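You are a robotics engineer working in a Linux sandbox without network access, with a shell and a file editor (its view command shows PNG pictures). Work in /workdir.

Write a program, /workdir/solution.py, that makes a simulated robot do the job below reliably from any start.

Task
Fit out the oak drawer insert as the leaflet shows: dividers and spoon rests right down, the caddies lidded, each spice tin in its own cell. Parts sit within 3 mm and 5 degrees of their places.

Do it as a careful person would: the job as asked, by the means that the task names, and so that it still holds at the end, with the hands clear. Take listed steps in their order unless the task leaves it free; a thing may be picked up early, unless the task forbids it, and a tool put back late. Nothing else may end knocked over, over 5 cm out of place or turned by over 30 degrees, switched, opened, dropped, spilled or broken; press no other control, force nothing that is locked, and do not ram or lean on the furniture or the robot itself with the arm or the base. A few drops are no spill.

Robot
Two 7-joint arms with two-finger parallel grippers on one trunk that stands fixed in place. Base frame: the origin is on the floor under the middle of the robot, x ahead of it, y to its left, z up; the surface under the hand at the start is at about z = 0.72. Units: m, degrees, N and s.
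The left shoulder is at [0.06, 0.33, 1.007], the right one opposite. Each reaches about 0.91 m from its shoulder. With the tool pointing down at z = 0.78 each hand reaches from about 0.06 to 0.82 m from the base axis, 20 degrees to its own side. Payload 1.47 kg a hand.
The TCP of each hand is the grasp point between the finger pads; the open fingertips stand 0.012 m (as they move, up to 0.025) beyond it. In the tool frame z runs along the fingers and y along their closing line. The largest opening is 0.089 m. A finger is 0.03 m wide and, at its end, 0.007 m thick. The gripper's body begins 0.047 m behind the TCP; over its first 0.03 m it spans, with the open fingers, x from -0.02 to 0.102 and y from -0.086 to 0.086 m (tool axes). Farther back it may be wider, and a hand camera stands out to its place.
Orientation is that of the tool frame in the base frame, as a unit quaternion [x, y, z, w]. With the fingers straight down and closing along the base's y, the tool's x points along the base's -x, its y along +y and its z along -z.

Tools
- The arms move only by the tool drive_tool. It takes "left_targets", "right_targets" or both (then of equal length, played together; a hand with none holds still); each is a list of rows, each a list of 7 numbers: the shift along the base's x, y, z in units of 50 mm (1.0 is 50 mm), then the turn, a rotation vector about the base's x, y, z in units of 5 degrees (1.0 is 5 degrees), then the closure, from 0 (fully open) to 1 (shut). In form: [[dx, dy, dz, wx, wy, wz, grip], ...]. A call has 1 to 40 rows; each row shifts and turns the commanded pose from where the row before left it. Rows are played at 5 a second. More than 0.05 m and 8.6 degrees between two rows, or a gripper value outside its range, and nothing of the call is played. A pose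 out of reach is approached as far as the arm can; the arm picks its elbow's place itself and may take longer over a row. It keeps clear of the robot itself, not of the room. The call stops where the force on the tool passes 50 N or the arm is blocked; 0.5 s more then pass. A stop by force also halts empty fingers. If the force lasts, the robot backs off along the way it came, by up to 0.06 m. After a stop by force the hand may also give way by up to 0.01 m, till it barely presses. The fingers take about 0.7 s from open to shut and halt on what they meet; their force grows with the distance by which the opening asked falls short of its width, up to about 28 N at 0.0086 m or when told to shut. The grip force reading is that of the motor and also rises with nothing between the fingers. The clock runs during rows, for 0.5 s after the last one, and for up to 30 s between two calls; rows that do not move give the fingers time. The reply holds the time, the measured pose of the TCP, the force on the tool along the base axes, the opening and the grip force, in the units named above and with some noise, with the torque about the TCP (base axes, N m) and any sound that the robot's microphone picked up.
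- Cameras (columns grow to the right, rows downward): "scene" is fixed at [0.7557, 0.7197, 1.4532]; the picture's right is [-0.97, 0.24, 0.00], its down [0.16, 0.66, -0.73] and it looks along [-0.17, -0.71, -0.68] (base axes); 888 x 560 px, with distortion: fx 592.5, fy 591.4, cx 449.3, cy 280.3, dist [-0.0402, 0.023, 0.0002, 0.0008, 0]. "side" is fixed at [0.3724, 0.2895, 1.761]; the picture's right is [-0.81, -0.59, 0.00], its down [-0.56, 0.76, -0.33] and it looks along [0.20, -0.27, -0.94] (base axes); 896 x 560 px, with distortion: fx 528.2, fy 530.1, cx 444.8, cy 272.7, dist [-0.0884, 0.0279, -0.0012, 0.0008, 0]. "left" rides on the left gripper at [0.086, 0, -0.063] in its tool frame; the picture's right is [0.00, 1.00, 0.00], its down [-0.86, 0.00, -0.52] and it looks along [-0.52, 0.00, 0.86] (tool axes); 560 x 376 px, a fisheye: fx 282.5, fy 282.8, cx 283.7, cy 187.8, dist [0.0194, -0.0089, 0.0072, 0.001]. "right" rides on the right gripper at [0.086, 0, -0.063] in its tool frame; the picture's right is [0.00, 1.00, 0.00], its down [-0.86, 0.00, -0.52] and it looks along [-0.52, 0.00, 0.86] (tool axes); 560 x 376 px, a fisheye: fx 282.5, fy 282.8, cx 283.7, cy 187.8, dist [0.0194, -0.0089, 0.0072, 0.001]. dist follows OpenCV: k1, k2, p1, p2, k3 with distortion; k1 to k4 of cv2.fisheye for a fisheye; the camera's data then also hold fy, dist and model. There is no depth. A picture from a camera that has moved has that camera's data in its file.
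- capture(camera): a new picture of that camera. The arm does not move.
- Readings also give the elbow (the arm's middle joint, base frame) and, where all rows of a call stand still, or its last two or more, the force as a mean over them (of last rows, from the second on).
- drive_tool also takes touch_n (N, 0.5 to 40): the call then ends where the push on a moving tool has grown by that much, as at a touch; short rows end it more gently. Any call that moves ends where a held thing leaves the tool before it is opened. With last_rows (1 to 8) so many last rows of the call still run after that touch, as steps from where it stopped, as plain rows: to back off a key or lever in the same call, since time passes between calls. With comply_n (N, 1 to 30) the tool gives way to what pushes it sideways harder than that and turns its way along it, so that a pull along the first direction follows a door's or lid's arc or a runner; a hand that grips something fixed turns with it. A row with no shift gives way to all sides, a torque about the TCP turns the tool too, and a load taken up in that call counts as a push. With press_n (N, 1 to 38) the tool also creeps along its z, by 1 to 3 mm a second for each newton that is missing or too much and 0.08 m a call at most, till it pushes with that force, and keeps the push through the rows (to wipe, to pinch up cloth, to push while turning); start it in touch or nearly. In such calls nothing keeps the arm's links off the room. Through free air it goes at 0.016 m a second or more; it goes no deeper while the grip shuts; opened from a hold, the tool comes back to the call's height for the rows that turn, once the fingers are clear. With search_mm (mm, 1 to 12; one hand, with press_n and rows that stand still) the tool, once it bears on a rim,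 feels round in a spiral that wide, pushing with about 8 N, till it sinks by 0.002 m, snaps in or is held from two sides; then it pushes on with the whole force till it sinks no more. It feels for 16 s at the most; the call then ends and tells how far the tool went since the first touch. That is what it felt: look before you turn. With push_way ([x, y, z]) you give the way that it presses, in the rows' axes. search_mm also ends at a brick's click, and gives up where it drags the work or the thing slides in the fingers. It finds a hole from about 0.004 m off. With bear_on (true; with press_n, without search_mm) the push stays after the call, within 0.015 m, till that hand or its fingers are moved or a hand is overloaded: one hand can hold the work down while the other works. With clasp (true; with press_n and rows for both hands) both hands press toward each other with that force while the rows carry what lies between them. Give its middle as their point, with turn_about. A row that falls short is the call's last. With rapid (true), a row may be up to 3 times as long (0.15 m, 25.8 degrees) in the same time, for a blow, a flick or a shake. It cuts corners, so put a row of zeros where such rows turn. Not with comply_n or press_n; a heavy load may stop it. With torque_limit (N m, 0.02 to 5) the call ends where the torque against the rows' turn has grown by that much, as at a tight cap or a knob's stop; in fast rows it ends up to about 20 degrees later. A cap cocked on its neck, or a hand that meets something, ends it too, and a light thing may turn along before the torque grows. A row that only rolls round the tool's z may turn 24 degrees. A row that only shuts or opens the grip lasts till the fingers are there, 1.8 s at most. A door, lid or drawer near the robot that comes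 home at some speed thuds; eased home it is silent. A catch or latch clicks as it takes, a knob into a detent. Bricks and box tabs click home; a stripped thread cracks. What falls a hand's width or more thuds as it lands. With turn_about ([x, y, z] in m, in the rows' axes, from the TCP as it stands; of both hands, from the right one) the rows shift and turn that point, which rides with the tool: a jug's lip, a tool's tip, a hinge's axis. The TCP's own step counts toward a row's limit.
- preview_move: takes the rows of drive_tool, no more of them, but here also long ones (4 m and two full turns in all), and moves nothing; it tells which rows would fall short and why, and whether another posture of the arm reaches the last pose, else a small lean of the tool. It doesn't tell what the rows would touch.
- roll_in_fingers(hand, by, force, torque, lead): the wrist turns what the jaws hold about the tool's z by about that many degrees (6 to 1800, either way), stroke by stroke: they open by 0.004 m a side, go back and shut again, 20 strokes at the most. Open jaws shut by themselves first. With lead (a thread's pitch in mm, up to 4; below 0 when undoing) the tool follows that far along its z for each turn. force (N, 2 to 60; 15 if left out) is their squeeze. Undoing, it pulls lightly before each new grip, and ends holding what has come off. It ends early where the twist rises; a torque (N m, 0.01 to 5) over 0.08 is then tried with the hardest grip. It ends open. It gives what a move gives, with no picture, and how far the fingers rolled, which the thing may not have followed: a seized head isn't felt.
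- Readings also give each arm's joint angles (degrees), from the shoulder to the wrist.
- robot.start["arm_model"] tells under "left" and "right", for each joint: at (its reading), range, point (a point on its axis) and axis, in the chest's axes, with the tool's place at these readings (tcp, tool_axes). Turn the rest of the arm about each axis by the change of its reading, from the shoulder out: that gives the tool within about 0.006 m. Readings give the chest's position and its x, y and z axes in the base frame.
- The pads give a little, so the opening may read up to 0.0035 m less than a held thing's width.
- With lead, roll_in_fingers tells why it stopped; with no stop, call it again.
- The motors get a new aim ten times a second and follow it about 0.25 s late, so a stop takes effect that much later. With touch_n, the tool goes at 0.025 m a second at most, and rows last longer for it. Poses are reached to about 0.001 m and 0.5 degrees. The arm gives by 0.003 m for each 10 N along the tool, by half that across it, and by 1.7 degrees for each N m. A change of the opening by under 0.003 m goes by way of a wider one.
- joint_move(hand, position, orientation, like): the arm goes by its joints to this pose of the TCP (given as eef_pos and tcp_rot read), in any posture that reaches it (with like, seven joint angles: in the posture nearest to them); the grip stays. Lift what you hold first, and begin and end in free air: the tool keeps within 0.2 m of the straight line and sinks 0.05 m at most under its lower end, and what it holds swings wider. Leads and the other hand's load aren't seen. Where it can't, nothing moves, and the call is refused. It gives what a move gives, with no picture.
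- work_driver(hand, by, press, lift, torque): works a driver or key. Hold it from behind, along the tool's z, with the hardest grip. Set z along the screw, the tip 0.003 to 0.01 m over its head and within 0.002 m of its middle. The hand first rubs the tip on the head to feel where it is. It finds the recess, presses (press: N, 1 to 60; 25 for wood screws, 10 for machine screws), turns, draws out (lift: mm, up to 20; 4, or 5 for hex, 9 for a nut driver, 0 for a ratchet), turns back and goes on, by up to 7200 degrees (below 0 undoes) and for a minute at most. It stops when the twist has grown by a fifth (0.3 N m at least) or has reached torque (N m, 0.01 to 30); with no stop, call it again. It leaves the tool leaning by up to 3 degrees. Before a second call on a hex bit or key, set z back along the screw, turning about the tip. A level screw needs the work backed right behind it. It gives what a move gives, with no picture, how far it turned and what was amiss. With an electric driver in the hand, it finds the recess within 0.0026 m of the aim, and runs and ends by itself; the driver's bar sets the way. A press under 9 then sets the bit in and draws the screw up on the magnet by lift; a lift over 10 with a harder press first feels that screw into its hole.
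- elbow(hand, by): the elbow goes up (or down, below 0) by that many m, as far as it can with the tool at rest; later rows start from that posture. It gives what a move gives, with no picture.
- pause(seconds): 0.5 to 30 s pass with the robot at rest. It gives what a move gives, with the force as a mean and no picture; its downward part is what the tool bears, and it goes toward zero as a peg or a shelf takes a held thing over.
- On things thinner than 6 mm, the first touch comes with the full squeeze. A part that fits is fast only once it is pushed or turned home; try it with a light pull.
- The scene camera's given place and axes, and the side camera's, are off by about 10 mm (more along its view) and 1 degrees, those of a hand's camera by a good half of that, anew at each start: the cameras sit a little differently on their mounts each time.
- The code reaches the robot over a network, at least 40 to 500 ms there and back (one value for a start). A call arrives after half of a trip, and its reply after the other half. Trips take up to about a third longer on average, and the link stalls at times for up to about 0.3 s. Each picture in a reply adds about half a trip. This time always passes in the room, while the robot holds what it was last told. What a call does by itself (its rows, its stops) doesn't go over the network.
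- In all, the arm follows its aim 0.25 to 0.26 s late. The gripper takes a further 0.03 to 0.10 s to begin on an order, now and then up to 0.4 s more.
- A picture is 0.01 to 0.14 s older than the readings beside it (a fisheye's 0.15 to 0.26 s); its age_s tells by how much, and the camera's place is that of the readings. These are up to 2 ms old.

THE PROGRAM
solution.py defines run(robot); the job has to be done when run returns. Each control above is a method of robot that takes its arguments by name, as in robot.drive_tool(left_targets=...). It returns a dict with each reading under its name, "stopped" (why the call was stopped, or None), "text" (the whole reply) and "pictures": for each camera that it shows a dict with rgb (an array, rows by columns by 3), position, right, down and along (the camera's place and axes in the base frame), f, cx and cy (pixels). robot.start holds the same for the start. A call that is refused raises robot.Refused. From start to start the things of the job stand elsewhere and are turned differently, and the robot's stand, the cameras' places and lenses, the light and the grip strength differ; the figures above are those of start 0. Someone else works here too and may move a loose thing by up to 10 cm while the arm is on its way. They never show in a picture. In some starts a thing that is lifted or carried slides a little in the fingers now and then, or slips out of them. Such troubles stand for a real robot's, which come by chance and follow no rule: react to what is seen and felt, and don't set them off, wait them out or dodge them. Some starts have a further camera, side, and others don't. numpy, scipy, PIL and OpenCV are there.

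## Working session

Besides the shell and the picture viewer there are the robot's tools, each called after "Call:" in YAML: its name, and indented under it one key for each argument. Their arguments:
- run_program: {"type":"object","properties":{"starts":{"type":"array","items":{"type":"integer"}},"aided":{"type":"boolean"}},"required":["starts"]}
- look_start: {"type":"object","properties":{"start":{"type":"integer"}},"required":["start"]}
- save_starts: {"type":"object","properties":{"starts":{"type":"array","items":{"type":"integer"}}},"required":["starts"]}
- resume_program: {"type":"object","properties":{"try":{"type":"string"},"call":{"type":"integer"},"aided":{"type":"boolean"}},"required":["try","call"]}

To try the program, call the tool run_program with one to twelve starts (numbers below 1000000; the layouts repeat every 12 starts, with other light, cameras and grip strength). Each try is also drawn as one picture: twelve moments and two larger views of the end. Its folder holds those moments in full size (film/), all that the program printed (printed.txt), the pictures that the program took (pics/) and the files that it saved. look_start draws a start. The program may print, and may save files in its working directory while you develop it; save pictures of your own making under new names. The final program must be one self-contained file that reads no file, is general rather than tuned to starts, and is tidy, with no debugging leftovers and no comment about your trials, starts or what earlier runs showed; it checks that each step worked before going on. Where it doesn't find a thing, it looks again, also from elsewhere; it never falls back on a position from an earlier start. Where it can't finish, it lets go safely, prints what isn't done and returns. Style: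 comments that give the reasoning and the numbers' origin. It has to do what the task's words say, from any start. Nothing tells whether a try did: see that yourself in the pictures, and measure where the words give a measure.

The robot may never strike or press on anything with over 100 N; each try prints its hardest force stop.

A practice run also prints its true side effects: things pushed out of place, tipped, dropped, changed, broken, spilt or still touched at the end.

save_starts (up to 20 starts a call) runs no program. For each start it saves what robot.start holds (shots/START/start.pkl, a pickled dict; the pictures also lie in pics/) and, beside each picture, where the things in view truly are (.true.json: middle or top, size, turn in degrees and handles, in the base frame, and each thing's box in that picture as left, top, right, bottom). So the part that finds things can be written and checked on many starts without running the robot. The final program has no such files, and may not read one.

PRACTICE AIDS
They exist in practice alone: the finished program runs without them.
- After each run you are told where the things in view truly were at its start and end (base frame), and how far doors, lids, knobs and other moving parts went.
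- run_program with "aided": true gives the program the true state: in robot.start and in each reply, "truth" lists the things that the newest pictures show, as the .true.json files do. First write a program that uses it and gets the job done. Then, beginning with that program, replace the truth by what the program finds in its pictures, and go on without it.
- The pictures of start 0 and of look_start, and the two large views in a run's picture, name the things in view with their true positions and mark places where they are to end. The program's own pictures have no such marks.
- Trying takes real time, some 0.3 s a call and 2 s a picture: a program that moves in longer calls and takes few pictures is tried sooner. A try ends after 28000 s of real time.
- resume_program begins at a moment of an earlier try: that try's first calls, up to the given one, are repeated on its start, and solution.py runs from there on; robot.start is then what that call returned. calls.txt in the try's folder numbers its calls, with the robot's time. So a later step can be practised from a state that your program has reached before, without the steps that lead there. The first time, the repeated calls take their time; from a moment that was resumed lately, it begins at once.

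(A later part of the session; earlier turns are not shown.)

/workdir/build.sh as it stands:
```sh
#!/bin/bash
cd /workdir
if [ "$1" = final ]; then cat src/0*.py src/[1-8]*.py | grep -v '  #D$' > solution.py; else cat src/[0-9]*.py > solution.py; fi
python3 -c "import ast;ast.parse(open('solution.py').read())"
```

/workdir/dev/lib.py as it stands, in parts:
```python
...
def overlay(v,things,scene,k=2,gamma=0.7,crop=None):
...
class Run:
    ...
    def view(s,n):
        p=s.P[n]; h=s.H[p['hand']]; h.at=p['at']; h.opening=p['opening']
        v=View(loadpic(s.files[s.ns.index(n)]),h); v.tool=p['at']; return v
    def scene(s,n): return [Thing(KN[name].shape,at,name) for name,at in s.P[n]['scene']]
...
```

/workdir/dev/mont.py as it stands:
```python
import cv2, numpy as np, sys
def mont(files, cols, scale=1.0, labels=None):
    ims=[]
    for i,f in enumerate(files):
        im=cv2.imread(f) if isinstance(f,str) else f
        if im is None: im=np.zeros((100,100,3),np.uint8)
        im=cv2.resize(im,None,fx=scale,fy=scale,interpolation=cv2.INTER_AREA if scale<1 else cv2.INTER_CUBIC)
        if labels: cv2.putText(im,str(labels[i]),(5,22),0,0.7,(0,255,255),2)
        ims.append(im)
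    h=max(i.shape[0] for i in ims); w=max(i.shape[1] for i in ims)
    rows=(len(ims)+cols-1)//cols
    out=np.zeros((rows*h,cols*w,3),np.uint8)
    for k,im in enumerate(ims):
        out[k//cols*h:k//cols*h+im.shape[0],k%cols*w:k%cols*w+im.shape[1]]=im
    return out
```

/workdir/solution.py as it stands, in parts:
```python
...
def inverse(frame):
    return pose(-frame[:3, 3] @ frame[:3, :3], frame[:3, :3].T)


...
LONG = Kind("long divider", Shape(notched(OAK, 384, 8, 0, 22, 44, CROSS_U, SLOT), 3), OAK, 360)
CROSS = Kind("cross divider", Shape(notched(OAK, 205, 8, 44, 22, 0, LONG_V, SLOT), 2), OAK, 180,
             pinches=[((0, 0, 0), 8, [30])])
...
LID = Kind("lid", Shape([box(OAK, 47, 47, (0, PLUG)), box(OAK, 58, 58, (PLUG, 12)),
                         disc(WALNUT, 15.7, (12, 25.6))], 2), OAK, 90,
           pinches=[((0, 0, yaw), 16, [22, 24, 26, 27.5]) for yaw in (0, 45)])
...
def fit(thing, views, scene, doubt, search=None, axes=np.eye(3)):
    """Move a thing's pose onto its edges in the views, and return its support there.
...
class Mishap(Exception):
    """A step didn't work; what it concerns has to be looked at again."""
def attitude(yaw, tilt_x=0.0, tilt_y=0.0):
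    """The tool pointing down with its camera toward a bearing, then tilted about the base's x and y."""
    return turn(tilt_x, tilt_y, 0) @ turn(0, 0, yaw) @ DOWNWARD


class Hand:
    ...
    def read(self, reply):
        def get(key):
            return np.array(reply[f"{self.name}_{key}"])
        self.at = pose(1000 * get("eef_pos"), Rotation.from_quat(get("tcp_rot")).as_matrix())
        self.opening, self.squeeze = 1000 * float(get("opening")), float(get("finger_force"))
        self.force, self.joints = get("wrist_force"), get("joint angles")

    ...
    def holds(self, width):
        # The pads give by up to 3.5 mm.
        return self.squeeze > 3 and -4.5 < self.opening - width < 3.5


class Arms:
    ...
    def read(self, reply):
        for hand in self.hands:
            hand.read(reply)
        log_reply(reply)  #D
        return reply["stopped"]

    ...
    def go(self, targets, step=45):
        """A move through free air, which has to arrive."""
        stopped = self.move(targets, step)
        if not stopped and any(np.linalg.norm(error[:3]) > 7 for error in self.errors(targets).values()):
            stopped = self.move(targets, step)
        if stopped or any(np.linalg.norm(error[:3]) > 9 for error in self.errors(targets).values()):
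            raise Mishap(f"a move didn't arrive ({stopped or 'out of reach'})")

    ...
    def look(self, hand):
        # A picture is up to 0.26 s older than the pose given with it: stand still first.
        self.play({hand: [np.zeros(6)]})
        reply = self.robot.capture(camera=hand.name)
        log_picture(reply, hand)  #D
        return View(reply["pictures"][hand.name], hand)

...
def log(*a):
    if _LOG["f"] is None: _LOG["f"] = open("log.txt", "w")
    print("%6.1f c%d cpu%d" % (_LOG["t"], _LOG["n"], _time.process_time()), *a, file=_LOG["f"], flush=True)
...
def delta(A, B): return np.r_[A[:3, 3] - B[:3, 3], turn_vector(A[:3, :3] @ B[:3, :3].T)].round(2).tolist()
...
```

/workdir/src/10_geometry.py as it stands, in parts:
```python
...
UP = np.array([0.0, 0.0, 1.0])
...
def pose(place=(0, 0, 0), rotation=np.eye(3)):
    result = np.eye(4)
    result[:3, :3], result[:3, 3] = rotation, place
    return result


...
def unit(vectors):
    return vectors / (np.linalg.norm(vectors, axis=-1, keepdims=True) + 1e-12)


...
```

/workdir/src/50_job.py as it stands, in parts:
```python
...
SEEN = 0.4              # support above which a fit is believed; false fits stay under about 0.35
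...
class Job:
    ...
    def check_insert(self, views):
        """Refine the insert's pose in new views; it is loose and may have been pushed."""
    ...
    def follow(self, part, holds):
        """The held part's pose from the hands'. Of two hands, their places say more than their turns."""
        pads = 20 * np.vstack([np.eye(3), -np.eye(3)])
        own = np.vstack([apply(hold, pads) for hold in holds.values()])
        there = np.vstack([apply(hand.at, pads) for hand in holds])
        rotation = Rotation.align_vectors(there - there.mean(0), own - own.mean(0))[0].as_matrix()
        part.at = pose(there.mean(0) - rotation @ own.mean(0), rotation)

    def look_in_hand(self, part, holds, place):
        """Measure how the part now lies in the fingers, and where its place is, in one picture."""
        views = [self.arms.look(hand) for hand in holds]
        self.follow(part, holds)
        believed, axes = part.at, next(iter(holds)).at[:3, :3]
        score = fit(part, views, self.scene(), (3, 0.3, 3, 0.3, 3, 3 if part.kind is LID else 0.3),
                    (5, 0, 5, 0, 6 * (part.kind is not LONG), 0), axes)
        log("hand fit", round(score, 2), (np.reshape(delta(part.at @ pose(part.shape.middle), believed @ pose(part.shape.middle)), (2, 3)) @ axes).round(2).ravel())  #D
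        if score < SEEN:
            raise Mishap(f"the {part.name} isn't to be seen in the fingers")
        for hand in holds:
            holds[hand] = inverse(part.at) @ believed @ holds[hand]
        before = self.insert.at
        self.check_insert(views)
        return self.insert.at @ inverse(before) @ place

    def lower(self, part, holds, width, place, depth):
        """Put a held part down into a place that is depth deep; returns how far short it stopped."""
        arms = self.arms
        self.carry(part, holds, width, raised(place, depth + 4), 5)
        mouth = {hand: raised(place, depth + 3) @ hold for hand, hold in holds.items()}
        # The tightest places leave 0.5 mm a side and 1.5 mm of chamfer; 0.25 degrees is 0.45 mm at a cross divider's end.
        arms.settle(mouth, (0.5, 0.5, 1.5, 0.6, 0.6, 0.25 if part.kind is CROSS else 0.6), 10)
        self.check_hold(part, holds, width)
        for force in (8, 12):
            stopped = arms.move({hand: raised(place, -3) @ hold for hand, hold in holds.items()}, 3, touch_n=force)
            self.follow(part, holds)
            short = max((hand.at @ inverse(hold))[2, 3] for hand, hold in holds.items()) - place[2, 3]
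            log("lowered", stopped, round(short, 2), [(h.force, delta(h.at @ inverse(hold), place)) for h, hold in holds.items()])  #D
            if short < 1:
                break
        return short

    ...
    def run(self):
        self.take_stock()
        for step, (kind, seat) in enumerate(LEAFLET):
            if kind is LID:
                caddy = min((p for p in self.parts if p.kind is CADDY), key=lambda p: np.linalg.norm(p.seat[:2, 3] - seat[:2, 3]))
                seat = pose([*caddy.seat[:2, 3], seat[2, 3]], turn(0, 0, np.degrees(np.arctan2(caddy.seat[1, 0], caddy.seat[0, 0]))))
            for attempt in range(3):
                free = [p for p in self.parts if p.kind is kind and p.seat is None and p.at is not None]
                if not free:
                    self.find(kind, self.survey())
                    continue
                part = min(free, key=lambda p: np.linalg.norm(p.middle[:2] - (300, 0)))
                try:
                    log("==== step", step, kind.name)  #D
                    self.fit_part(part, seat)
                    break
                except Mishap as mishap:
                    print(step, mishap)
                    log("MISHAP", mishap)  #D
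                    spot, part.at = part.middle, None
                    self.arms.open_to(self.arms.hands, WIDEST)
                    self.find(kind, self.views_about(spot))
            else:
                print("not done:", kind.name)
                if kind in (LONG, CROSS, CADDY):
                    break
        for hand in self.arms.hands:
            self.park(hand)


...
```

View /workdir/view/a.png

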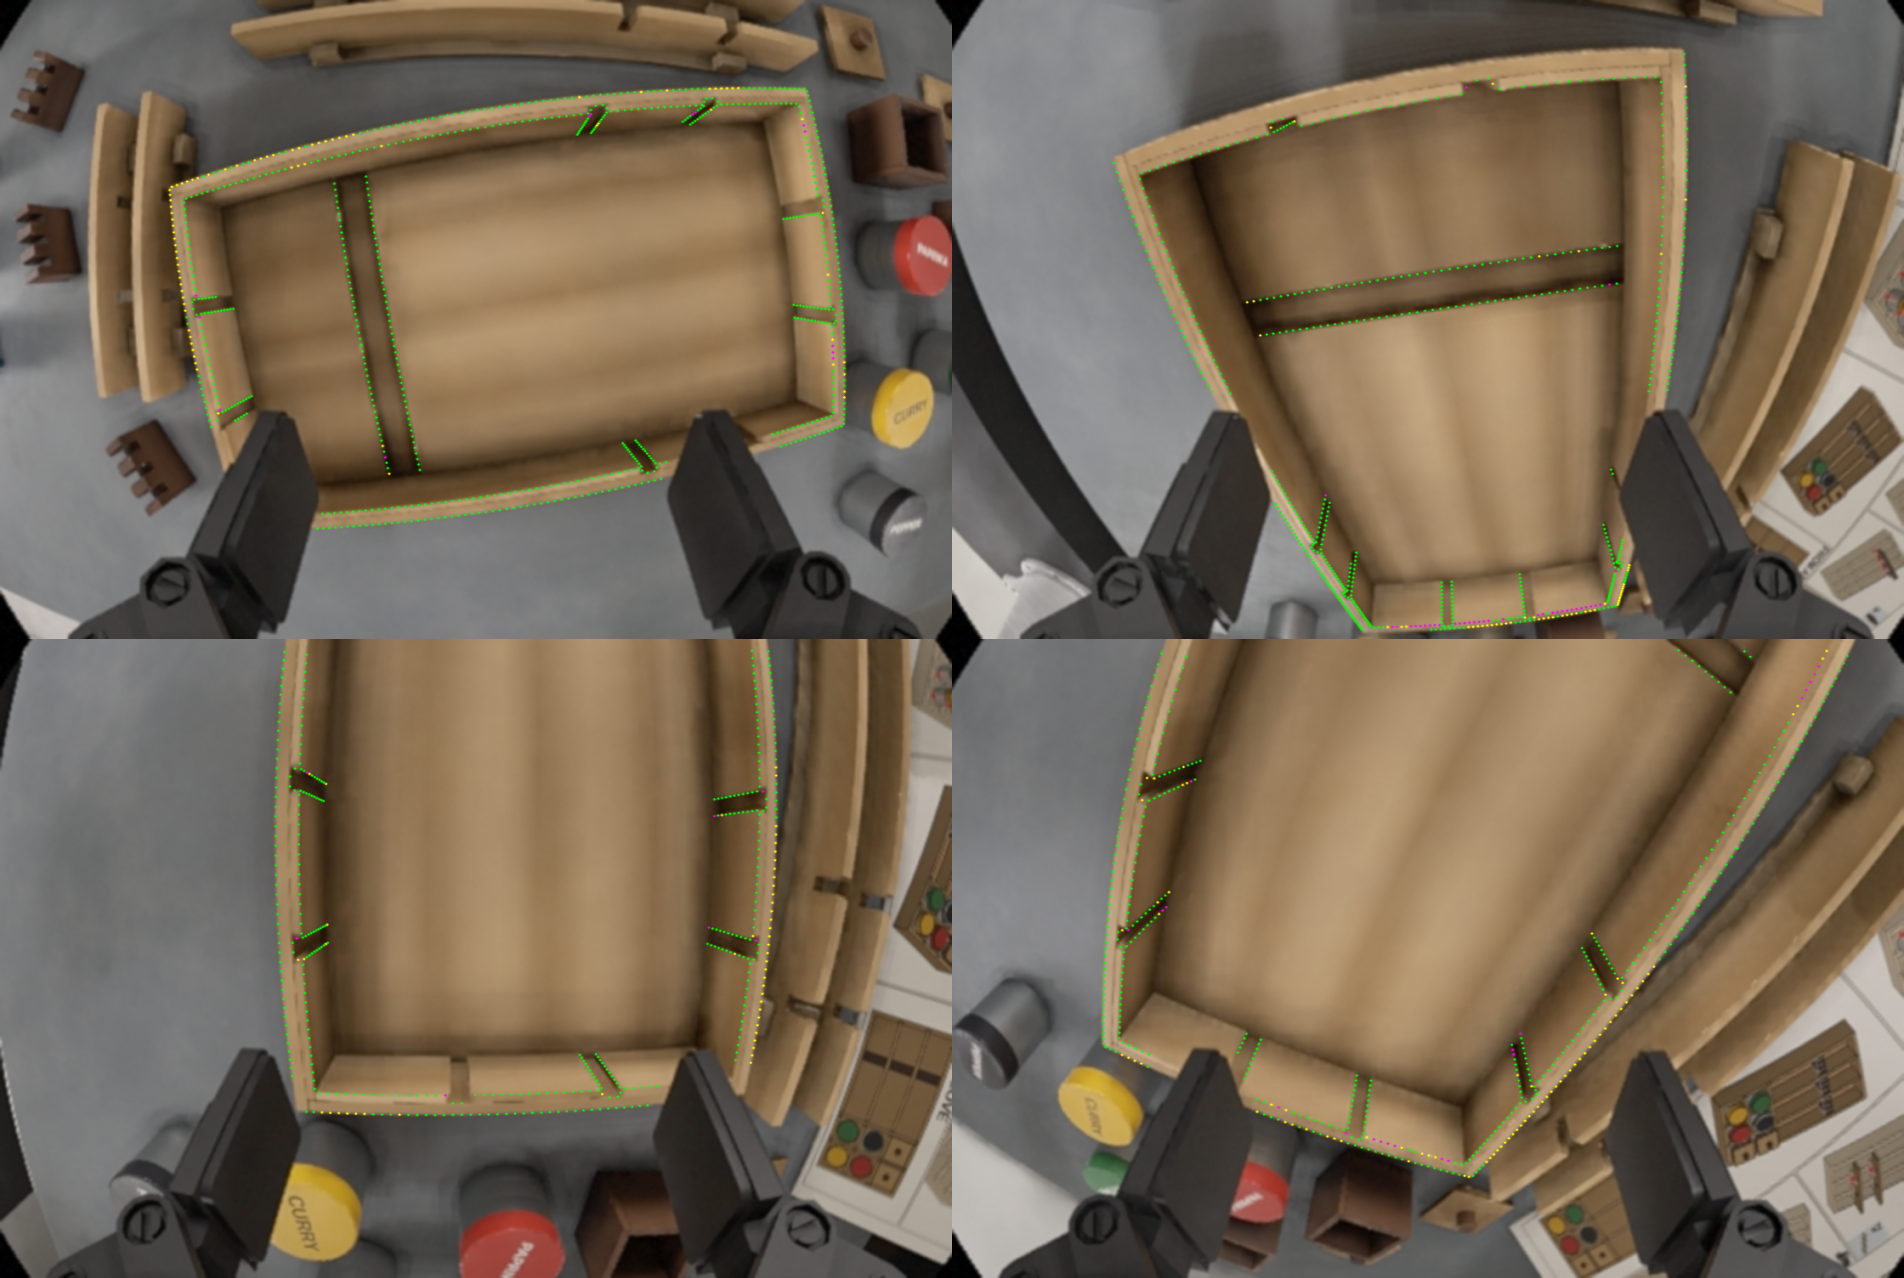

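```bash
cd /workdir/dev && python3 - <<'E'
from lib import *
R=Run('009_start1')
ims=[]
for n in (106,108,162,154):
    v=R.view(n); ims.append((np.clip(v.rgb/255,0,1)**0.7*255).astype(np.uint8)[:,:,::-1])
cv2.imwrite('/workdir/view/a.png',np.vstack([np.hstack(ims[:2]),np.hstack(ims[2:])]))
print(R.P[162]['truth'][:4])
E
```

```text
[{'name': 'oak drawer insert', 'centre': [0.565, 0.016, 0.748], 'size': [0.398, 0.219, 0.056], 'yaw': -97.0, 'tilt': 0, 'foot_top_z': [0.72, 0.776]}, {'name': 'long divider', 'centre': [0.53, 0.021, 0.754], 'size': [0.384, 0.008, 0.044], 'yaw': -96.0, 'tilt': 0, 'foot_top_z': [0.732, 0.776]}, {'name': 'cross divider', 'centre': [0.615, 0.29, 0.747], 'size': [0.205, 0.008, 0.044], 'yaw': 0.0, 'tilt': 0, 'foot_top_z': [0.725, 0.769]}, {'name': 'long divider', 'centre': [0.599, 0.013, 0.754], 'size': [0.384, 0.008, 0.044], 'yaw': -97.0, 'tilt': 0, 'foot_top_z': [0.732, 0.776]}]
```

View /workdir/view/a.png

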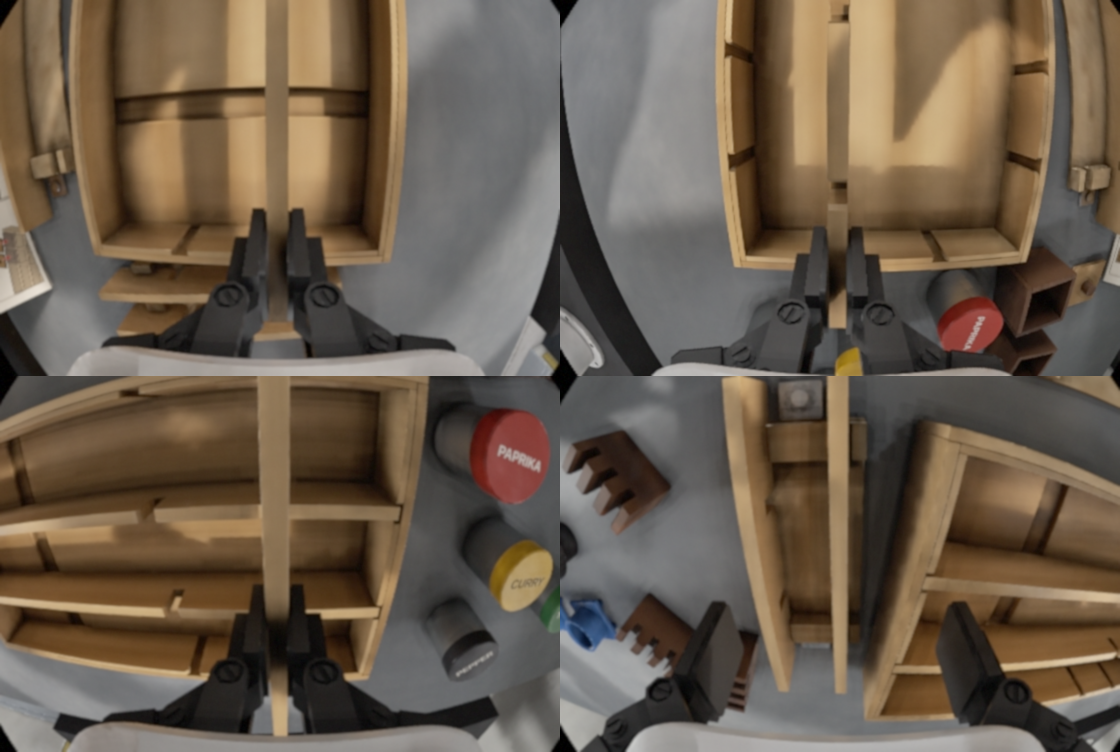

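```bash
cd /workdir/dev && python3 - <<'E'
from lib import *
ims=[]
for run,n in (('009_start3',108),('009_start1',108),('009_start10',None),('009_start8',None)):
    R=Run(run)
    if n is None: n=R.ns[29]
    v=R.view(n); sc=R.scene(n)
    part=[t for t in sc if t.name=='long divider' and t.at[0,3]<760][0]
    # held pose from the nominal hold
    tl=R.view(R.ns[R.ns.index(n)-1]).tool; tr=v.tool
    ax=unit(tr[:3,3]-tl[:3,3]); up=unit(UP-ax*ax[2]); Rm=np.c_[ax,np.cross(up,ax),up]
    part.at=pose((tr[:3,3]+tl[:3,3])/2-49*up,Rm)
    im=overlay(v,[part],sc,k=3)
    ims.append(im[:760,690:990])
cv2.imwrite('/workdir/view/a.png',np.hstack(ims))
E
```

```text
(no output)
```

View /workdir/view/a.png

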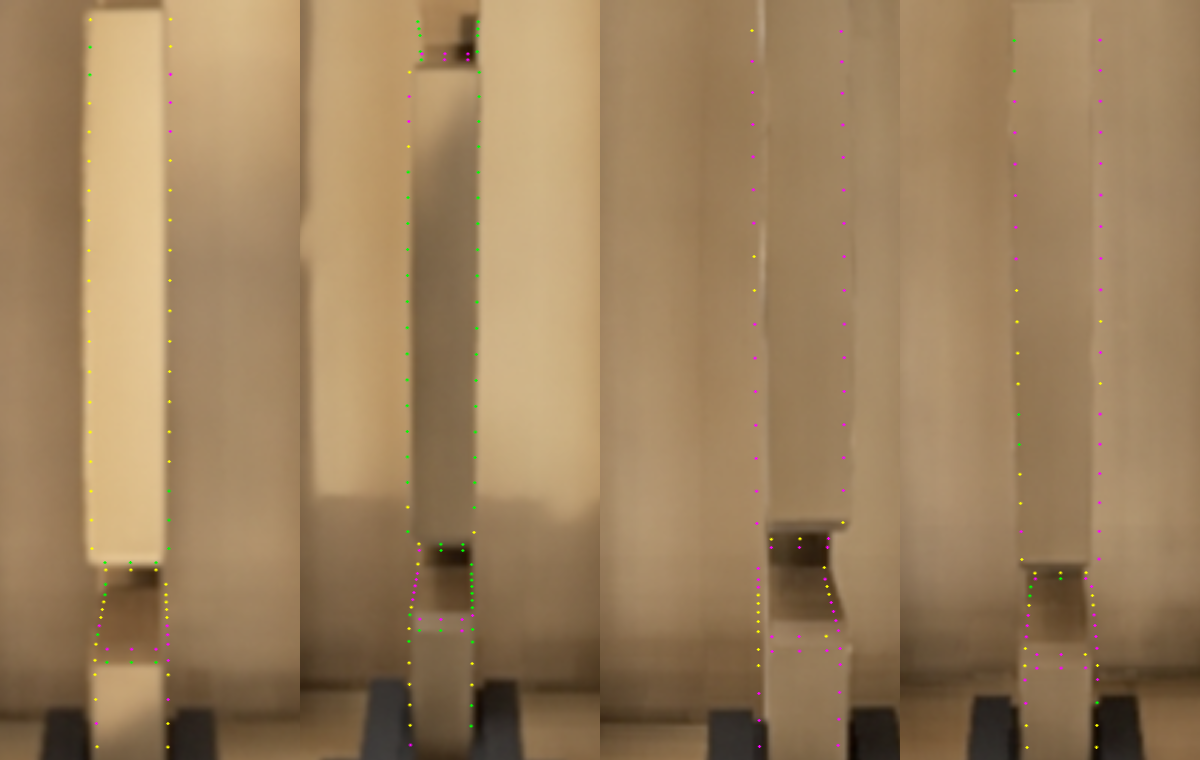

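```bash
cd /workdir && python3 - <<'E'
p='src/50_job.py'; s=open(p).read()
a=s.index("    def look_in_hand("); b=s.index("    def lower(")
s=s[:a]+'''    def witness(self, part, holder):
        """A view of a held cross divider's face by the other hand, from 300 mm off and 50 degrees from above."""
        (hand,) = set(self.arms.hands) - {holder}
        out = unit(part.at[:3, 1] * [1, 1, 0] * np.sign(part.at[1, 1]) * hand.side)
        rotation = attitude(np.degrees(np.arctan2(out[1], out[0])), *20 * np.cross(out, UP)[:2])
        tool = pose(part.middle + 130 * out + 160 * UP, rotation)
        self.arms.go({hand: tool})
        view = self.arms.look(hand)
        self.arms.go({hand: pose(80 * out) @ tool})
        return view

    def look_in_hand(self, part, holds, place):
        """Measure how the part now lies in the fingers, and where its place is, in one picture."""
        views = [self.arms.look(hand) for hand in holds]
        self.follow(part, holds)
        if part.kind is not LONG:
            (hand,), believed = holds, part.at
            if part.kind is CROSS:
                views.append(self.witness(part, hand))
            score = fit(part, views[-1:], self.scene(), (3, 0.1, 3, 0.1, 3, 3 if part.kind is LID else 0.1),
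                        (5, 0, 5, 0, 6, 0), hand.at[:3, :3])
            log("hand fit", round(score, 2), (np.reshape(delta(part.at @ pose(part.shape.middle), believed @ pose(part.shape.middle)), (2, 3)) @ hand.at[:3, :3]).round(2).ravel())  #D
            if score < SEEN:
                raise Mishap(f"the {part.name} isn't to be seen in the fingers")
            holds[hand] = inverse(part.at) @ believed @ holds[hand]
        before = self.insert.at
        self.check_insert(views)
        return self.insert.at @ inverse(before) @ place

'''+s[b:]
s=s.replace("""                    print(step, mishap)
""","""                    print(step, mishap)
                    for h in self.arms.hands:  #D
                        if not h.parked: self.arms.look(h)  #D
""")
open(p,'w').write(s)
E
./build.sh; python3 -c "
exec(open('solution.py').read())
out=np.array([0,-1.,0]); r=attitude(-90,*20*np.cross(out,UP)[:2]); print(r.round(2))"
```

```text
[[ 0.   -1.    0.  ]
 [-0.94 -0.   -0.34]
 [ 0.34  0.   -0.94]]
```

```bash
cd /workdir && sed -i 's/\*20 \* np.cross(out, UP)\[:2\]/*20 * np.cross(UP, out)[:2]/' src/50_job.py && ./build.sh
```

```text
(no output)
```

Call:
run_program:
  starts: [0,1,3,8,11,12]
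  aided: true

```text
start 0: the program crashed; ended at 889 s after 570 calls; force stops 0; side effects: none; picture: runs/010_start0/film.png
truly, at the start (base frame, m): oak drawer insert middle [0.571, -0.001, 0.748], turned -104.0 degrees; long divider middle [0.75, -0.01, 0.747], turned -90.0 degrees; cross divider middle [0.615, 0.29, 0.747], turned 0.0 degrees; long divider middle [0.792, -0.01, 0.747], turned -90.0 degrees; cross divider middle [0.615, 0.246, 0.747], turned 0.0 degrees; spoon rest middle [0.5, 0.394, 0.745], turned 17.0 degrees; spoon rest middle [0.578, 0.396, 0.745], turned -3.0 degrees; spoon rest middle [0.81, 0.336, 0.745], turned 7.0 degrees; pepper tin middle [0.427, -0.318, 0.751], turned -61.0 degrees; paprika tin middle [0.607, -0.272, 0.751], turned -94.0 degrees; thyme tin middle [0.54, -0.347, 0.751], turned -89.0 degrees; curry tin middle [0.52, -0.273, 0.751], turned -92.0 degrees; walnut caddy middle [0.694, -0.278, 0.749], turned -85.0 degrees; caddy lid middle [0.773, -0.291, 0.733], turned -92.0 degrees; walnut caddy middle [0.633, -0.378, 0.749], turned -102.0 degrees; caddy lid middle [0.738, -0.397, 0.733], turned -102.0 degrees
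truly, at the end (base frame, m): oak drawer insert middle [0.571, -0.001, 0.748], turned -104.0 degrees; long divider middle [0.537, 0.007, 0.754], turned -104.0 degrees; cross divider middle [0.557, -0.054, 0.754], turned -14.0 degrees; long divider middle [0.604, -0.01, 0.754], turned -104.0 degrees; cross divider middle [0.541, -0.121, 0.754], turned -14.0 degrees; spoon rest middle [0.661, 0.073, 0.751], turned -14.0 degrees; spoon rest middle [0.578, 0.396, 0.745], turned -3.0 degrees; spoon rest middle [0.594, 0.09, 0.751], turned -14.0 degrees; pepper tin middle [0.428, -0.317, 0.751], turned -62.0 degrees; paprika tin middle [0.607, -0.272, 0.751], turned -94.0 degrees; thyme tin middle [0.54, -0.347, 0.751], turned -89.0 degrees; curry tin middle [0.52, -0.273, 0.751], turned -92.0 degrees; walnut caddy middle [0.618, -0.104, 0.761], turned -104.0 degrees; caddy lid middle [0.618, -0.104, 0.797], turned -105.0 degrees; walnut caddy middle [0.601, -0.172, 0.761], turned -104.0 degrees; caddy lid middle [0.602, -0.171, 0.797], turned -104.0 degrees
not done: spoon rest
11 a move didn't arrive (stopped in row 7 (right hand): the held thing left the tool; the commanded pose is now the measured one)
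Traceback (most recent call last):
  File "solution.py", line 1131, in run
    self.fit_part(part, seat)
    ~~~~~~~~~~~~~^^^^^^^^^^^^
  File "solution.py", line 1099, in fit_part
    self.carry(part, holds, plan.width, raised(part.at, height - part.at[2, 3]), 12)
    ~~~~~~~~~~^^^^^^^^^^^^^^^^^^^^^^^^^^^^^^^^^^^^^^^^^^^^^^^^^^^^^^^^^^^^^^^^^^^^^^
  File "solution.py", line 1031, in carry
    self.arms.go({hand: at @ hold for hand, hold in holds.items()}, step)
    ~~~~~~~~~~~~^^^^^^^^^^^^^^^^^^^^^^^^^^^^^^^^^^^^^^^^^^^^^^^^^^^^^^^^^
  File "solution.py", line 706, in go
    raise Mishap(f"a move didn't arrive ({stopped or 'out of reach'})")
<run_path>.Mishap: a move didn't arrive (stopped in row 7 (right hand): the held thing left the tool; the commanded pose is now the measured one)

During handling of the above exception, another exception occurred:

Traceback (most recent call last):
  File "solution.py", line 1150, in run
    Job(robot).run()
    ~~~~~~~~~~~~~~^^
  File "solution.py", line 1140, in run
    self.find(kind, self.views_about(spot))
                    ~~~~~~~~~~~~~~~~^^^^^^
  File "solution.py", line 814, in views_about
    return [self.view_from(hand, x + dx, y + dy, 180, 0, tilt_x, -25)
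            ~~~~~~~~~~~~~~^^^^^^^^^^^^^^^^^^^^^^^^^^^^^^^^^^^^^^^^^^^
  File "solution.py", line 790, in view_from
    self.travel({hand: pose((x, y, self.table + height), attitude(yaw, tilt_x, tilt_y))})
    ~~~~~~~~~~~^^^^^^^^^^^^^^^^^^^^^^^^^^^^^^^^^^^^^^^^^^^^^^^^^^^^^^^^^^^^^^^^^^^^^^^^^^
  File "solution.py", line 775, in travel
    self.arms.go(over)
    ~~~~~~~~~~~~^^^^^^
  File "solution.py", line 706, in go
    raise Mishap(f"a move didn't arrive ({stopped or 'out of reach'})")
<run_path>.Mishap: a move didn't arrive (stopped in row 1 (right hand): the arm was blocked (forearm on something outside); the commanded pose is now the measured one)

start 1: the program ran to its end; ended at 1337 s after 1209 calls; force stops 0; side effects: none; picture: runs/010_start1/film.png
truly, at the start (base frame, m): oak drawer insert middle [0.565, 0.016, 0.748], turned -97.0 degrees; long divider middle [0.75, -0.01, 0.747], turned -90.0 degrees; cross divider middle [0.615, 0.29, 0.747], turned 0.0 degrees; long divider middle [0.792, -0.01, 0.747], turned -90.0 degrees; cross divider middle [0.615, 0.246, 0.747], turned 0.0 degrees; spoon rest middle [0.54, 0.407, 0.745], turned 39.0 degrees; spoon rest middle [0.501, 0.335, 0.745], turned -16.0 degrees; spoon rest middle [0.677, 0.386, 0.745], turned 36.0 degrees; pepper tin middle [0.432, -0.271, 0.751], turned -56.0 degrees; paprika tin middle [0.609, -0.254, 0.751], turned -102.0 degrees; thyme tin middle [0.469, -0.382, 0.751], turned -92.0 degrees; curry tin middle [0.518, -0.293, 0.751], turned -95.0 degrees; walnut caddy middle [0.688, -0.25, 0.749], turned -88.0 degrees; caddy lid middle [0.794, -0.286, 0.733], turned -93.0 degrees; walnut caddy middle [0.697, -0.35, 0.749], turned -101.0 degrees;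 caddy lid middle [0.728, -0.439, 0.733], turned -101.0 degrees
truly, at the end (base frame, m): oak drawer insert middle [0.558, 0.03, 0.748], turned -95.0 degrees; long divider middle [0.524, 0.034, 0.754], turned -95.0 degrees; cross divider middle [0.553, -0.025, 0.754], turned -5.0 degrees; long divider middle [0.592, 0.027, 0.754], turned -95.0 degrees; cross divider middle [0.546, -0.093, 0.754], turned -5.0 degrees; spoon rest middle [0.568, 0.125, 0.751], turned -6.0 degrees; spoon rest middle [0.636, 0.118, 0.751], turned -5.0 degrees; spoon rest middle [0.502, 0.164, 0.742], turned -5.0 degrees; pepper tin middle [0.548, -0.053, 0.788], turned -50.0 degrees; paprika tin middle [0.545, -0.124, 0.787], turned -87.0 degrees; thyme tin middle [0.483, -0.047, 0.787], turned -81.0 degrees; curry tin middle [0.473, -0.117, 0.787], turned -105.0 degrees; walnut caddy middle [0.617, -0.065, 0.761], turned -95.0 degrees; caddy lid middle [0.616, -0.065, 0.797], turned -95.0 degrees; walnut caddy middle [0.612, -0.133, 0.761], turned -95.0 degrees; caddy lid middle [0.63, -0.105, 0.808], turned -76.0 degrees
6 the spoon rest isn't to be seen in the fingers
not done: spoon rest
9 the lid doesn't go down
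9 a move didn't arrive (out of reach)
not done: lid
not done: lid
11 the insert isn't where it was
not done: pepper tin
12 the paprika tin isn't to be seen in the fingers
not done: paprika tin
13 the insert isn't where it was
not done: thyme tin
14 the curry tin isn't where it was
14 the insert isn't where it was
not done: curry tin

start 3: the program ran to its end; ended at 647 s after 432 calls; force stops 0; side effects: none; picture: runs/010_start3/film.png
truly, at the start (base frame, m): oak drawer insert middle [0.577, -0.003, 0.748], turned -85.0 degrees; long divider middle [0.75, -0.01, 0.747], turned -90.0 degrees; cross divider middle [0.615, 0.29, 0.747], turned 0.0 degrees; long divider middle [0.792, -0.01, 0.747], turned -90.0 degrees; cross divider middle [0.615, 0.246, 0.747], turned 0.0 degrees; spoon rest middle [0.506, 0.365, 0.745], turned -27.0 degrees; spoon rest middle [0.605, 0.367, 0.745], turned -24.0 degrees; spoon rest middle [0.768, 0.377, 0.745], turned -11.0 degrees; pepper tin middle [0.429, -0.313, 0.751], turned -128.0 degrees; paprika tin middle [0.608, -0.29, 0.751], turned -107.0 degrees; thyme tin middle [0.547, -0.387, 0.751], turned -54.0 degrees; curry tin middle [0.523, -0.275, 0.751], turned -90.0 degrees; walnut caddy middle [0.693, -0.291, 0.749], turned -91.0 degrees; caddy lid middle [0.776, -0.257, 0.733], turned -103.0 degrees; walnut caddy middle [0.648, -0.377, 0.749], turned -74.0 degrees; caddy lid middle [0.743, -0.401, 0.733], turned -74.0 degrees
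truly, at the end (base frame, m): oak drawer insert middle [0.577, -0.003, 0.748], turned -85.0 degrees; long divider middle [0.543, -0.006, 0.754], turned -85.0 degrees; cross divider middle [0.581, -0.058, 0.754], turned 5.0 degrees; long divider middle [0.611, 0.0, 0.754], turned -85.0 degrees; cross divider middle [0.587, -0.127, 0.754], turned 5.0 degrees; spoon rest middle [0.637, 0.096, 0.751], turned 5.0 degrees; spoon rest middle [0.569, 0.09, 0.751], turned 5.0 degrees; spoon rest middle [0.5, 0.085, 0.751], turned 5.0 degrees; pepper tin middle [0.429, -0.313, 0.751], turned -128.0 degrees; paprika tin middle [0.608, -0.29, 0.751], turned -107.0 degrees; thyme tin middle [0.547, -0.387, 0.751], turned -54.0 degrees; curry tin middle [0.523, -0.275, 0.751], turned -90.0 degrees; walnut caddy middle [0.654, -0.087, 0.761], turned -85.0 degrees; caddy lid middle [0.776, -0.257, 0.733], turned -103.0 degrees; walnut caddy middle [0.658, -0.156, 0.761], turned -85.0 degrees; caddy lid middle [0.743, -0.401, 0.733], turned -74.0 degrees
8 the caddy isn't to be seen in the fingers
not done: caddy

start 8: the program ran to its end; ended at 856 s after 526 calls; force stops 0; side effects: none; picture: runs/010_start8/film.png
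truly, at the start (base frame, m): oak drawer insert middle [0.6, -0.01, 0.748], turned -95.0 degrees; long divider middle [0.75, -0.01, 0.747], turned -90.0 degrees; cross divider middle [0.615, 0.29, 0.747], turned 0.0 degrees; long divider middle [0.792, -0.01, 0.747], turned -90.0 degrees; cross divider middle [0.615, 0.246, 0.747], turned 0.0 degrees; spoon rest middle [0.546, 0.353, 0.745], turned 28.0 degrees; spoon rest middle [0.628, 0.368, 0.745], turned -1.0 degrees; spoon rest middle [0.625, 0.426, 0.745], turned -32.0 degrees; pepper tin middle [0.424, -0.337, 0.751], turned -71.0 degrees; paprika tin middle [0.606, -0.265, 0.751], turned -84.0 degrees; thyme tin middle [0.516, -0.371, 0.751], turned -64.0 degrees; curry tin middle [0.513, -0.285, 0.751], turned -87.0 degrees; walnut caddy middle [0.685, -0.265, 0.749], turned -87.0 degrees; caddy lid middle [0.783, -0.275, 0.733], turned -83.0 degrees; walnut caddy middle [0.61, -0.405, 0.749], turned -62.0 degrees; caddy lid middle [0.762, -0.414, 0.733], turned -91.0 degrees
truly, at the end (base frame, m): oak drawer insert middle [0.6, -0.01, 0.748], turned -95.0 degrees; long divider middle [0.566, -0.007, 0.754], turned -95.0 degrees; cross divider middle [0.596, -0.064, 0.754], turned -5.0 degrees; long divider middle [0.635, -0.013, 0.754], turned -95.0 degrees; cross divider middle [0.589, -0.133, 0.754], turned -5.0 degrees; spoon rest middle [0.677, 0.078, 0.751], turned -6.0 degrees; spoon rest middle [0.609, 0.084, 0.751], turned -5.0 degrees; spoon rest middle [0.541, 0.09, 0.751], turned -5.0 degrees; pepper tin middle [0.596, -0.095, 0.763], turned -60.0 degrees; paprika tin middle [0.586, -0.166, 0.763], turned -73.0 degrees; thyme tin middle [0.524, -0.092, 0.763], turned -70.0 degrees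; curry tin middle [0.517, -0.161, 0.763], turned -56.0 degrees; walnut caddy middle [0.661, -0.105, 0.761], turned -95.0 degrees; caddy lid middle [0.661, -0.105, 0.797], turned -96.0 degrees; walnut caddy middle [0.656, -0.172, 0.761], turned -5.0 degrees; caddy lid middle [0.656, -0.172, 0.797], turned -95.0 degrees
14 the curry tin isn't to be seen in the fingers
14 the curry tin isn't to be seen in the fingers
14 the curry tin isn't to be seen in the fingers
not done: curry tin

start 11: the program ran to its end; ended at 1038 s after 778 calls; force stops 0; side effects: none; picture: runs/010_start11/film.png
truly, at the start (base frame, m): oak drawer insert middle [0.571, -0.001, 0.748], turned -81.0 degrees; long divider middle [0.75, -0.01, 0.747], turned -90.0 degrees; cross divider middle [0.615, 0.29, 0.747], turned 0.0 degrees; long divider middle [0.792, -0.01, 0.747], turned -90.0 degrees; cross divider middle [0.615, 0.246, 0.747], turned 0.0 degrees; spoon rest middle [0.454, 0.272, 0.745], turned 33.0 degrees; spoon rest middle [0.625, 0.372, 0.745], turned 17.0 degrees; spoon rest middle [0.757, 0.39, 0.745], turned -22.0 degrees; pepper tin middle [0.402, -0.307, 0.751], turned -93.0 degrees; paprika tin middle [0.611, -0.292, 0.751], turned -102.0 degrees; thyme tin middle [0.524, -0.373, 0.751], turned -117.0 degrees; curry tin middle [0.5, -0.28, 0.751], turned -77.0 degrees; walnut caddy middle [0.696, -0.294, 0.749], turned -90.0 degrees; caddy lid middle [0.787, -0.28, 0.733], turned -87.0 degrees; walnut caddy middle [0.635, -0.401, 0.749], turned -88.0 degrees; caddy lid middle [0.75, -0.399, 0.733], turned -91.0 degrees
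truly, at the end (base frame, m): oak drawer insert middle [0.571, -0.001, 0.748], turned -81.0 degrees; long divider middle [0.537, -0.006, 0.754], turned -81.0 degrees; cross divider middle [0.58, -0.055, 0.754], turned 9.0 degrees; long divider middle [0.605, 0.005, 0.754], turned -81.0 degrees; cross divider middle [0.591, -0.123, 0.754], turned 9.0 degrees; spoon rest middle [0.624, 0.103, 0.751], turned 9.0 degrees; spoon rest middle [0.555, 0.092, 0.751], turned 9.0 degrees; spoon rest middle [0.488, 0.081, 0.751], turned 9.0 degrees; pepper tin middle [0.586, -0.087, 0.763], turned -82.0 degrees; paprika tin middle [0.597, -0.158, 0.763], turned -93.0 degrees; thyme tin middle [0.517, -0.1, 0.763], turned -106.0 degrees; curry tin middle [0.529, -0.167, 0.763], turned -50.0 degrees; walnut caddy middle [0.654, -0.078, 0.761], turned -81.0 degrees; caddy lid middle [0.654, -0.078, 0.797], turned -81.0 degrees; walnut caddy middle [0.666, -0.146, 0.761], turned -81.0 degrees; caddy lid middle [0.666, -0.146, 0.797], turned -81.0 degrees
1 the long divider doesn't go down
10 a move didn't arrive (stopped in row 9 (right hand): the held thing left the tool; the commanded pose is now the measured one)
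12 the paprika tin isn't to be seen in the fingers
not done: paprika tin
14 the curry tin isn't to be seen in the fingers
14 the curry tin isn't to be seen in the fingers
14 the curry tin isn't to be seen in the fingers
not done: curry tin

start 12: the program ran to its end; ended at 525 s after 317 calls; force stops 0; side effects: none; picture: runs/010_start12/film.png
truly, at the start (base frame, m): oak drawer insert middle [0.571, -0.001, 0.748], turned -104.0 degrees; long divider middle [0.75, -0.01, 0.747], turned -90.0 degrees; cross divider middle [0.615, 0.29, 0.747], turned 0.0 degrees; long divider middle [0.792, -0.01, 0.747], turned -90.0 degrees; cross divider middle [0.615, 0.246, 0.747], turned 0.0 degrees; spoon rest middle [0.5, 0.394, 0.745], turned 17.0 degrees; spoon rest middle [0.578, 0.396, 0.745], turned -3.0 degrees; spoon rest middle [0.81, 0.336, 0.745], turned 7.0 degrees; pepper tin middle [0.427, -0.318, 0.751], turned -61.0 degrees; paprika tin middle [0.607, -0.272, 0.751], turned -94.0 degrees; thyme tin middle [0.54, -0.347, 0.751], turned -89.0 degrees; curry tin middle [0.52, -0.273, 0.751], turned -92.0 degrees; walnut caddy middle [0.694, -0.278, 0.749], turned -85.0 degrees; caddy lid middle [0.773, -0.291, 0.733], turned -92.0 degrees; walnut caddy middle [0.633, -0.378, 0.749], turned -102.0 degrees; caddy lid middle [0.738, -0.397, 0.733], turned -102.0 degrees
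truly, at the end (base frame, m): oak drawer insert middle [0.571, -0.001, 0.748], turned -104.0 degrees; long divider middle [0.538, 0.007, 0.754], turned -104.0 degrees; cross divider middle [0.612, 0.275, 0.743], turned -4.0 degrees; long divider middle [0.605, -0.01, 0.754], turned -104.0 degrees; cross divider middle [0.541, -0.122, 0.754], turned -14.0 degrees; spoon rest middle [0.5, 0.394, 0.745], turned 17.0 degrees; spoon rest middle [0.578, 0.396, 0.745], turned -3.0 degrees; spoon rest middle [0.81, 0.336, 0.745], turned 7.0 degrees; pepper tin middle [0.427, -0.318, 0.751], turned -61.0 degrees; paprika tin middle [0.607, -0.272, 0.751], turned -94.0 degrees; thyme tin middle [0.54, -0.347, 0.751], turned -89.0 degrees; curry tin middle [0.52, -0.273, 0.751], turned -92.0 degrees; walnut caddy middle [0.694, -0.278, 0.749], turned -85.0 degrees; caddy lid middle [0.773, -0.291, 0.733], turned -92.0 degrees; walnut caddy middle [0.633, -0.378, 0.749], turned -102.0 degrees; caddy lid middle [0.738, -0.397, 0.733], turned -102.0 degrees
3 a move didn't arrive (stopped in row 2 (left hand): the held thing left the tool; the commanded pose is now the measured one)
not done: cross divider
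```

```bash
cd /workdir; for s in 0 1 3 8 11 12; do echo "== $s"; ./lg 010 $s | grep 'hand fit\|====\|MISHAP' | awk '{$1="";print}' | sed 's/==== step/\n/; s/hand fit//; s/MISHAP/!!/; s/ c[0-9]* //' | cut -c1-60 | tr -d '\n' | sed 's/  */ /g; s/ \([0-9]* [a-z]\)/\n\1/g' | head -c 1800; echo; done
```

```text
== 0

0 long divider
1 long divider
2 cross divider 0.63 [-0.54 -0.04 -0. 0. 0.01 0. ]
3 cross divider 0.55 [ 0.02 -0.03 -1.2 -0. 0.03 0.01]
4 spoon rest 0.48 [-2.25 -0.2 -0.41 -0.03 -1.17 -0.04] 0.48 [ 0.48 0.08 -0.32 -0.02 0.26 0.04]
5 spoon rest 0.57 [ 0.53 0. -0.25 -0.01 -0.57 0.02]
7 caddy 0.65 [-0.74 -0.31 0.28 -0.02 -0.41 -0.02]
8 caddy 0.56 [-0.29 -0. -0.11 -0.02 0.1 0.01]
9 lid 0.69 [ 0.06 -0.12 -0.91 -0.01 -0.08 -0.12]
10 lid 0.66 [-0.52 -0.01 0.68 -0.01 -0.58 -0.09]
11 pepper tin!! a move didn't arrive (the held thing left the tool; the c
== 1

0 long divider
1 long divider
2 cross divider 0.63 [ 0.66 0.06 0.92 -0.01 0.07 0.01]
3 cross divider 0.64 [0.44 0.03 0.87 0.01 0.05 0.01]
4 spoon rest 0.46 [-0.68 0.29 0.56 0.04 -0.73 0.04]
5 spoon rest 0.48 [-1.68 0.24 0.99 0.02 -1.18 0.04] 0.51 [ 0.96 0.09 -1.07 0.02 0.69 -0.01]
6 spoon rest 0.33 [-2.91 0.14 1.16 0.03 4.61 -0.01]!! the spoon rest isn't to be seen in the fingers
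7 caddy 0.57 [-1.65 0.42 1.13 0.05 -0.35 0.08]
8 caddy 0.55 [ 0.08 0.36 -0.18 0.13 0.15 0.08]
9 lid 0.5 [ 2.89 -0.03 -5.88 -0.01 -3.42 -0.47] 0.49 [ 0.21 -0.08 -0.59 0. -1.87 -0.25] 0.53 [-2.64 0.02 3.03 -0.02 4.28 0.28]!! the lid doesn't go down
9 lid!! a move didn't arrive (out of reach)
11 pepper tin 0.42 [-4.57 0.12 2.18 0.03 -0.14 -0. ]!! the insert isn't where it was
12 paprika tin 0.38 [ 2.57 0.1 -1.74 0.03 0.85 0. ]!! the paprika tin isn't to be seen in the fingers
13 thyme tin 0.46 [-3.21 0.11 1.61 0.01 -2.62 0. ]!! the insert isn't where it was
14 curry tin!! the curry tin isn't where it was
14 curry tin 0.4 [-4.8 0.1 3.32 0.02 -5.39 0. ]!! the insert isn't where it was
== 3

0 long divider
1 long divider
2 cross divider 0.57 [-1.18 0.01 0.74 0.01 -0.11 0.01]
3 cross divider 0.6 [-1.01 0.03 0.26 0.01 -0.09 -0. ]
4 spoon rest 0.43 [-0.26 -0.04 0.51 -0.01 -1. -0.01]
5 spoon rest 0.49 [ 0.03 -0.02 -1.03 0. -0.91 0. ]
6 spoon rest 0.52 [-0.25 -0.11 -0.2 -0.02 -0.62 -0.05]
7 caddy 0.58 [-0.29 -0. 0.79 0.02 -0.38 -0.04]
8 caddy 0.37 [-1.82 0.01 1.4 0.03 -0.94 -0.02]!! the caddy isn't to be seen in the fingers
== 8

0 long divider
1 long divider
2 cross divider 0.59 [-1.17 0.01 1.01 0.02 -0.29 0.02] 0.61 [ 0.18 0. -0.75 0.02 8.09 -0. ]
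3 cross divider 0.56 [-0.39 -0.01 1.39 0.01 -0.1 0. ]
4 spoon rest 0.42 [-0. 0.21 -0.28 0.04 -0.87 0.05]
5 spoon rest 0.46 [-1.38 0.18 0.45 0. -0.85 0.06]
6 spoon rest 0.45 [-1.08 0.1 0.69 0. -0.73 0.05]
7 caddy 0.68 [-0.28 0.13 0.9 0.04 -0.3 0.03]
8 caddy 0.69 [ 0.31 -0.37 0.28 -0.03 -0.65 -0.05]
9 lid 0.69 [-0.91 -0.01 -0.42 -0.04 0.12 -5.26]
10 lid 0.65 [-0.89 0.11 0.41 0. 0.01 0.14]
11 pepper tin 0.5 [-2.87 -0.07 1.47 0. 0.89 0. ]
12 paprika tin 0.52 [ 0.34 0.05 -0.04 0.02 -0.37 0. ]
13 thyme tin 0.63 [-1.34 0.05 -0.02 0.01 -2.35 -0. ]
14 curry tin 0.31 [-0.17 -0.03 0.02 -0.02 -2.39 -0. ]!! the curry tin isn't to be seen in the fingers
14 curry tin 0.25 [ 2.67 -0.05 -1.41 -0.02 1.11 -0. ]!! the curry tin isn't to be seen in the fingers
14 curry tin 0.24 [ 2.45 -0.04 -1.64 -0.03 1.44 -0. ]!! the curry tin isn't to be seen in the fingers
== 11

0 long divider
1 long divider!! the long divider doesn't go down
1 long divider
2 cross divider 0.7 [ 0.86 0. -0.02 -0. 0.07 -0. ]
3 cross divider 0.72 [0.55 0.02 0.45 0.01 0.18 0. ]
4 spoon rest 0.54 [-0.47 0.21 -0.04 0.06 -0.84 0.02]
5 spoon rest 0.61 [-0.05 0.05 -0.44 -0.02 -0.48 0.05]
6 spoon rest 0.55 [ 0.22 0.16 -0.86 0.03 -0.36 0.02]
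7 caddy 0.66 [-0.53 0.02 0.35 0.01 -0.58 -0.03]
8 caddy 0.71 [ 0.7 -0.09 4.67 0.02 0.23 -0. ] 0.56 [ 4.44 -0.03 3.35 0.03 8.92 0.01]
9 lid 0.58 [-0.73 -0.06 0.38 -0.01 -0.77 -0.54]
10 lid!! a move didn't arrive (the held thing left the tool; the c
10 lid 0.7 [-0.37 -0.07 -0.45 -0.02 -0.38 -0.58]
11 pepper tin 0.54 [-2.46 -0.13 1.24 0.02 0.7 0. ]
12 paprika tin 0.4 [ 1.85 -0.04 -0.68 -0. 1.46 -0. ]!! the paprika tin isn't to be seen in the fingers
13 thyme tin 0.61 [ 0.25 -0.01 -0.41 0.01 -1.25 0. ]
14 curry tin 0.21 [ 0.57 -0.08 1.8 -0.04 1.35 -0. ]!! the curry tin isn't to be seen in the fingers
14 curry tin 0.4 [-1.93 -0.14 0.8 -0.06 -4.19 -0.01]!! the curry tin isn't to be seen in the fingers
14 curry tin 0.36 [ 1.41 -0.09 -0.36 -0.03 -0.18 -0. ]!! the curry tin isn't to be seen in the fingers
== 12

0 long divider
1 long divider
2 cross divider 0.58 [1.06 0.04 4.33 0. 0. 0.02]
3 cross divider!! a move didn't arrive (the held thing left the tool; the c
```

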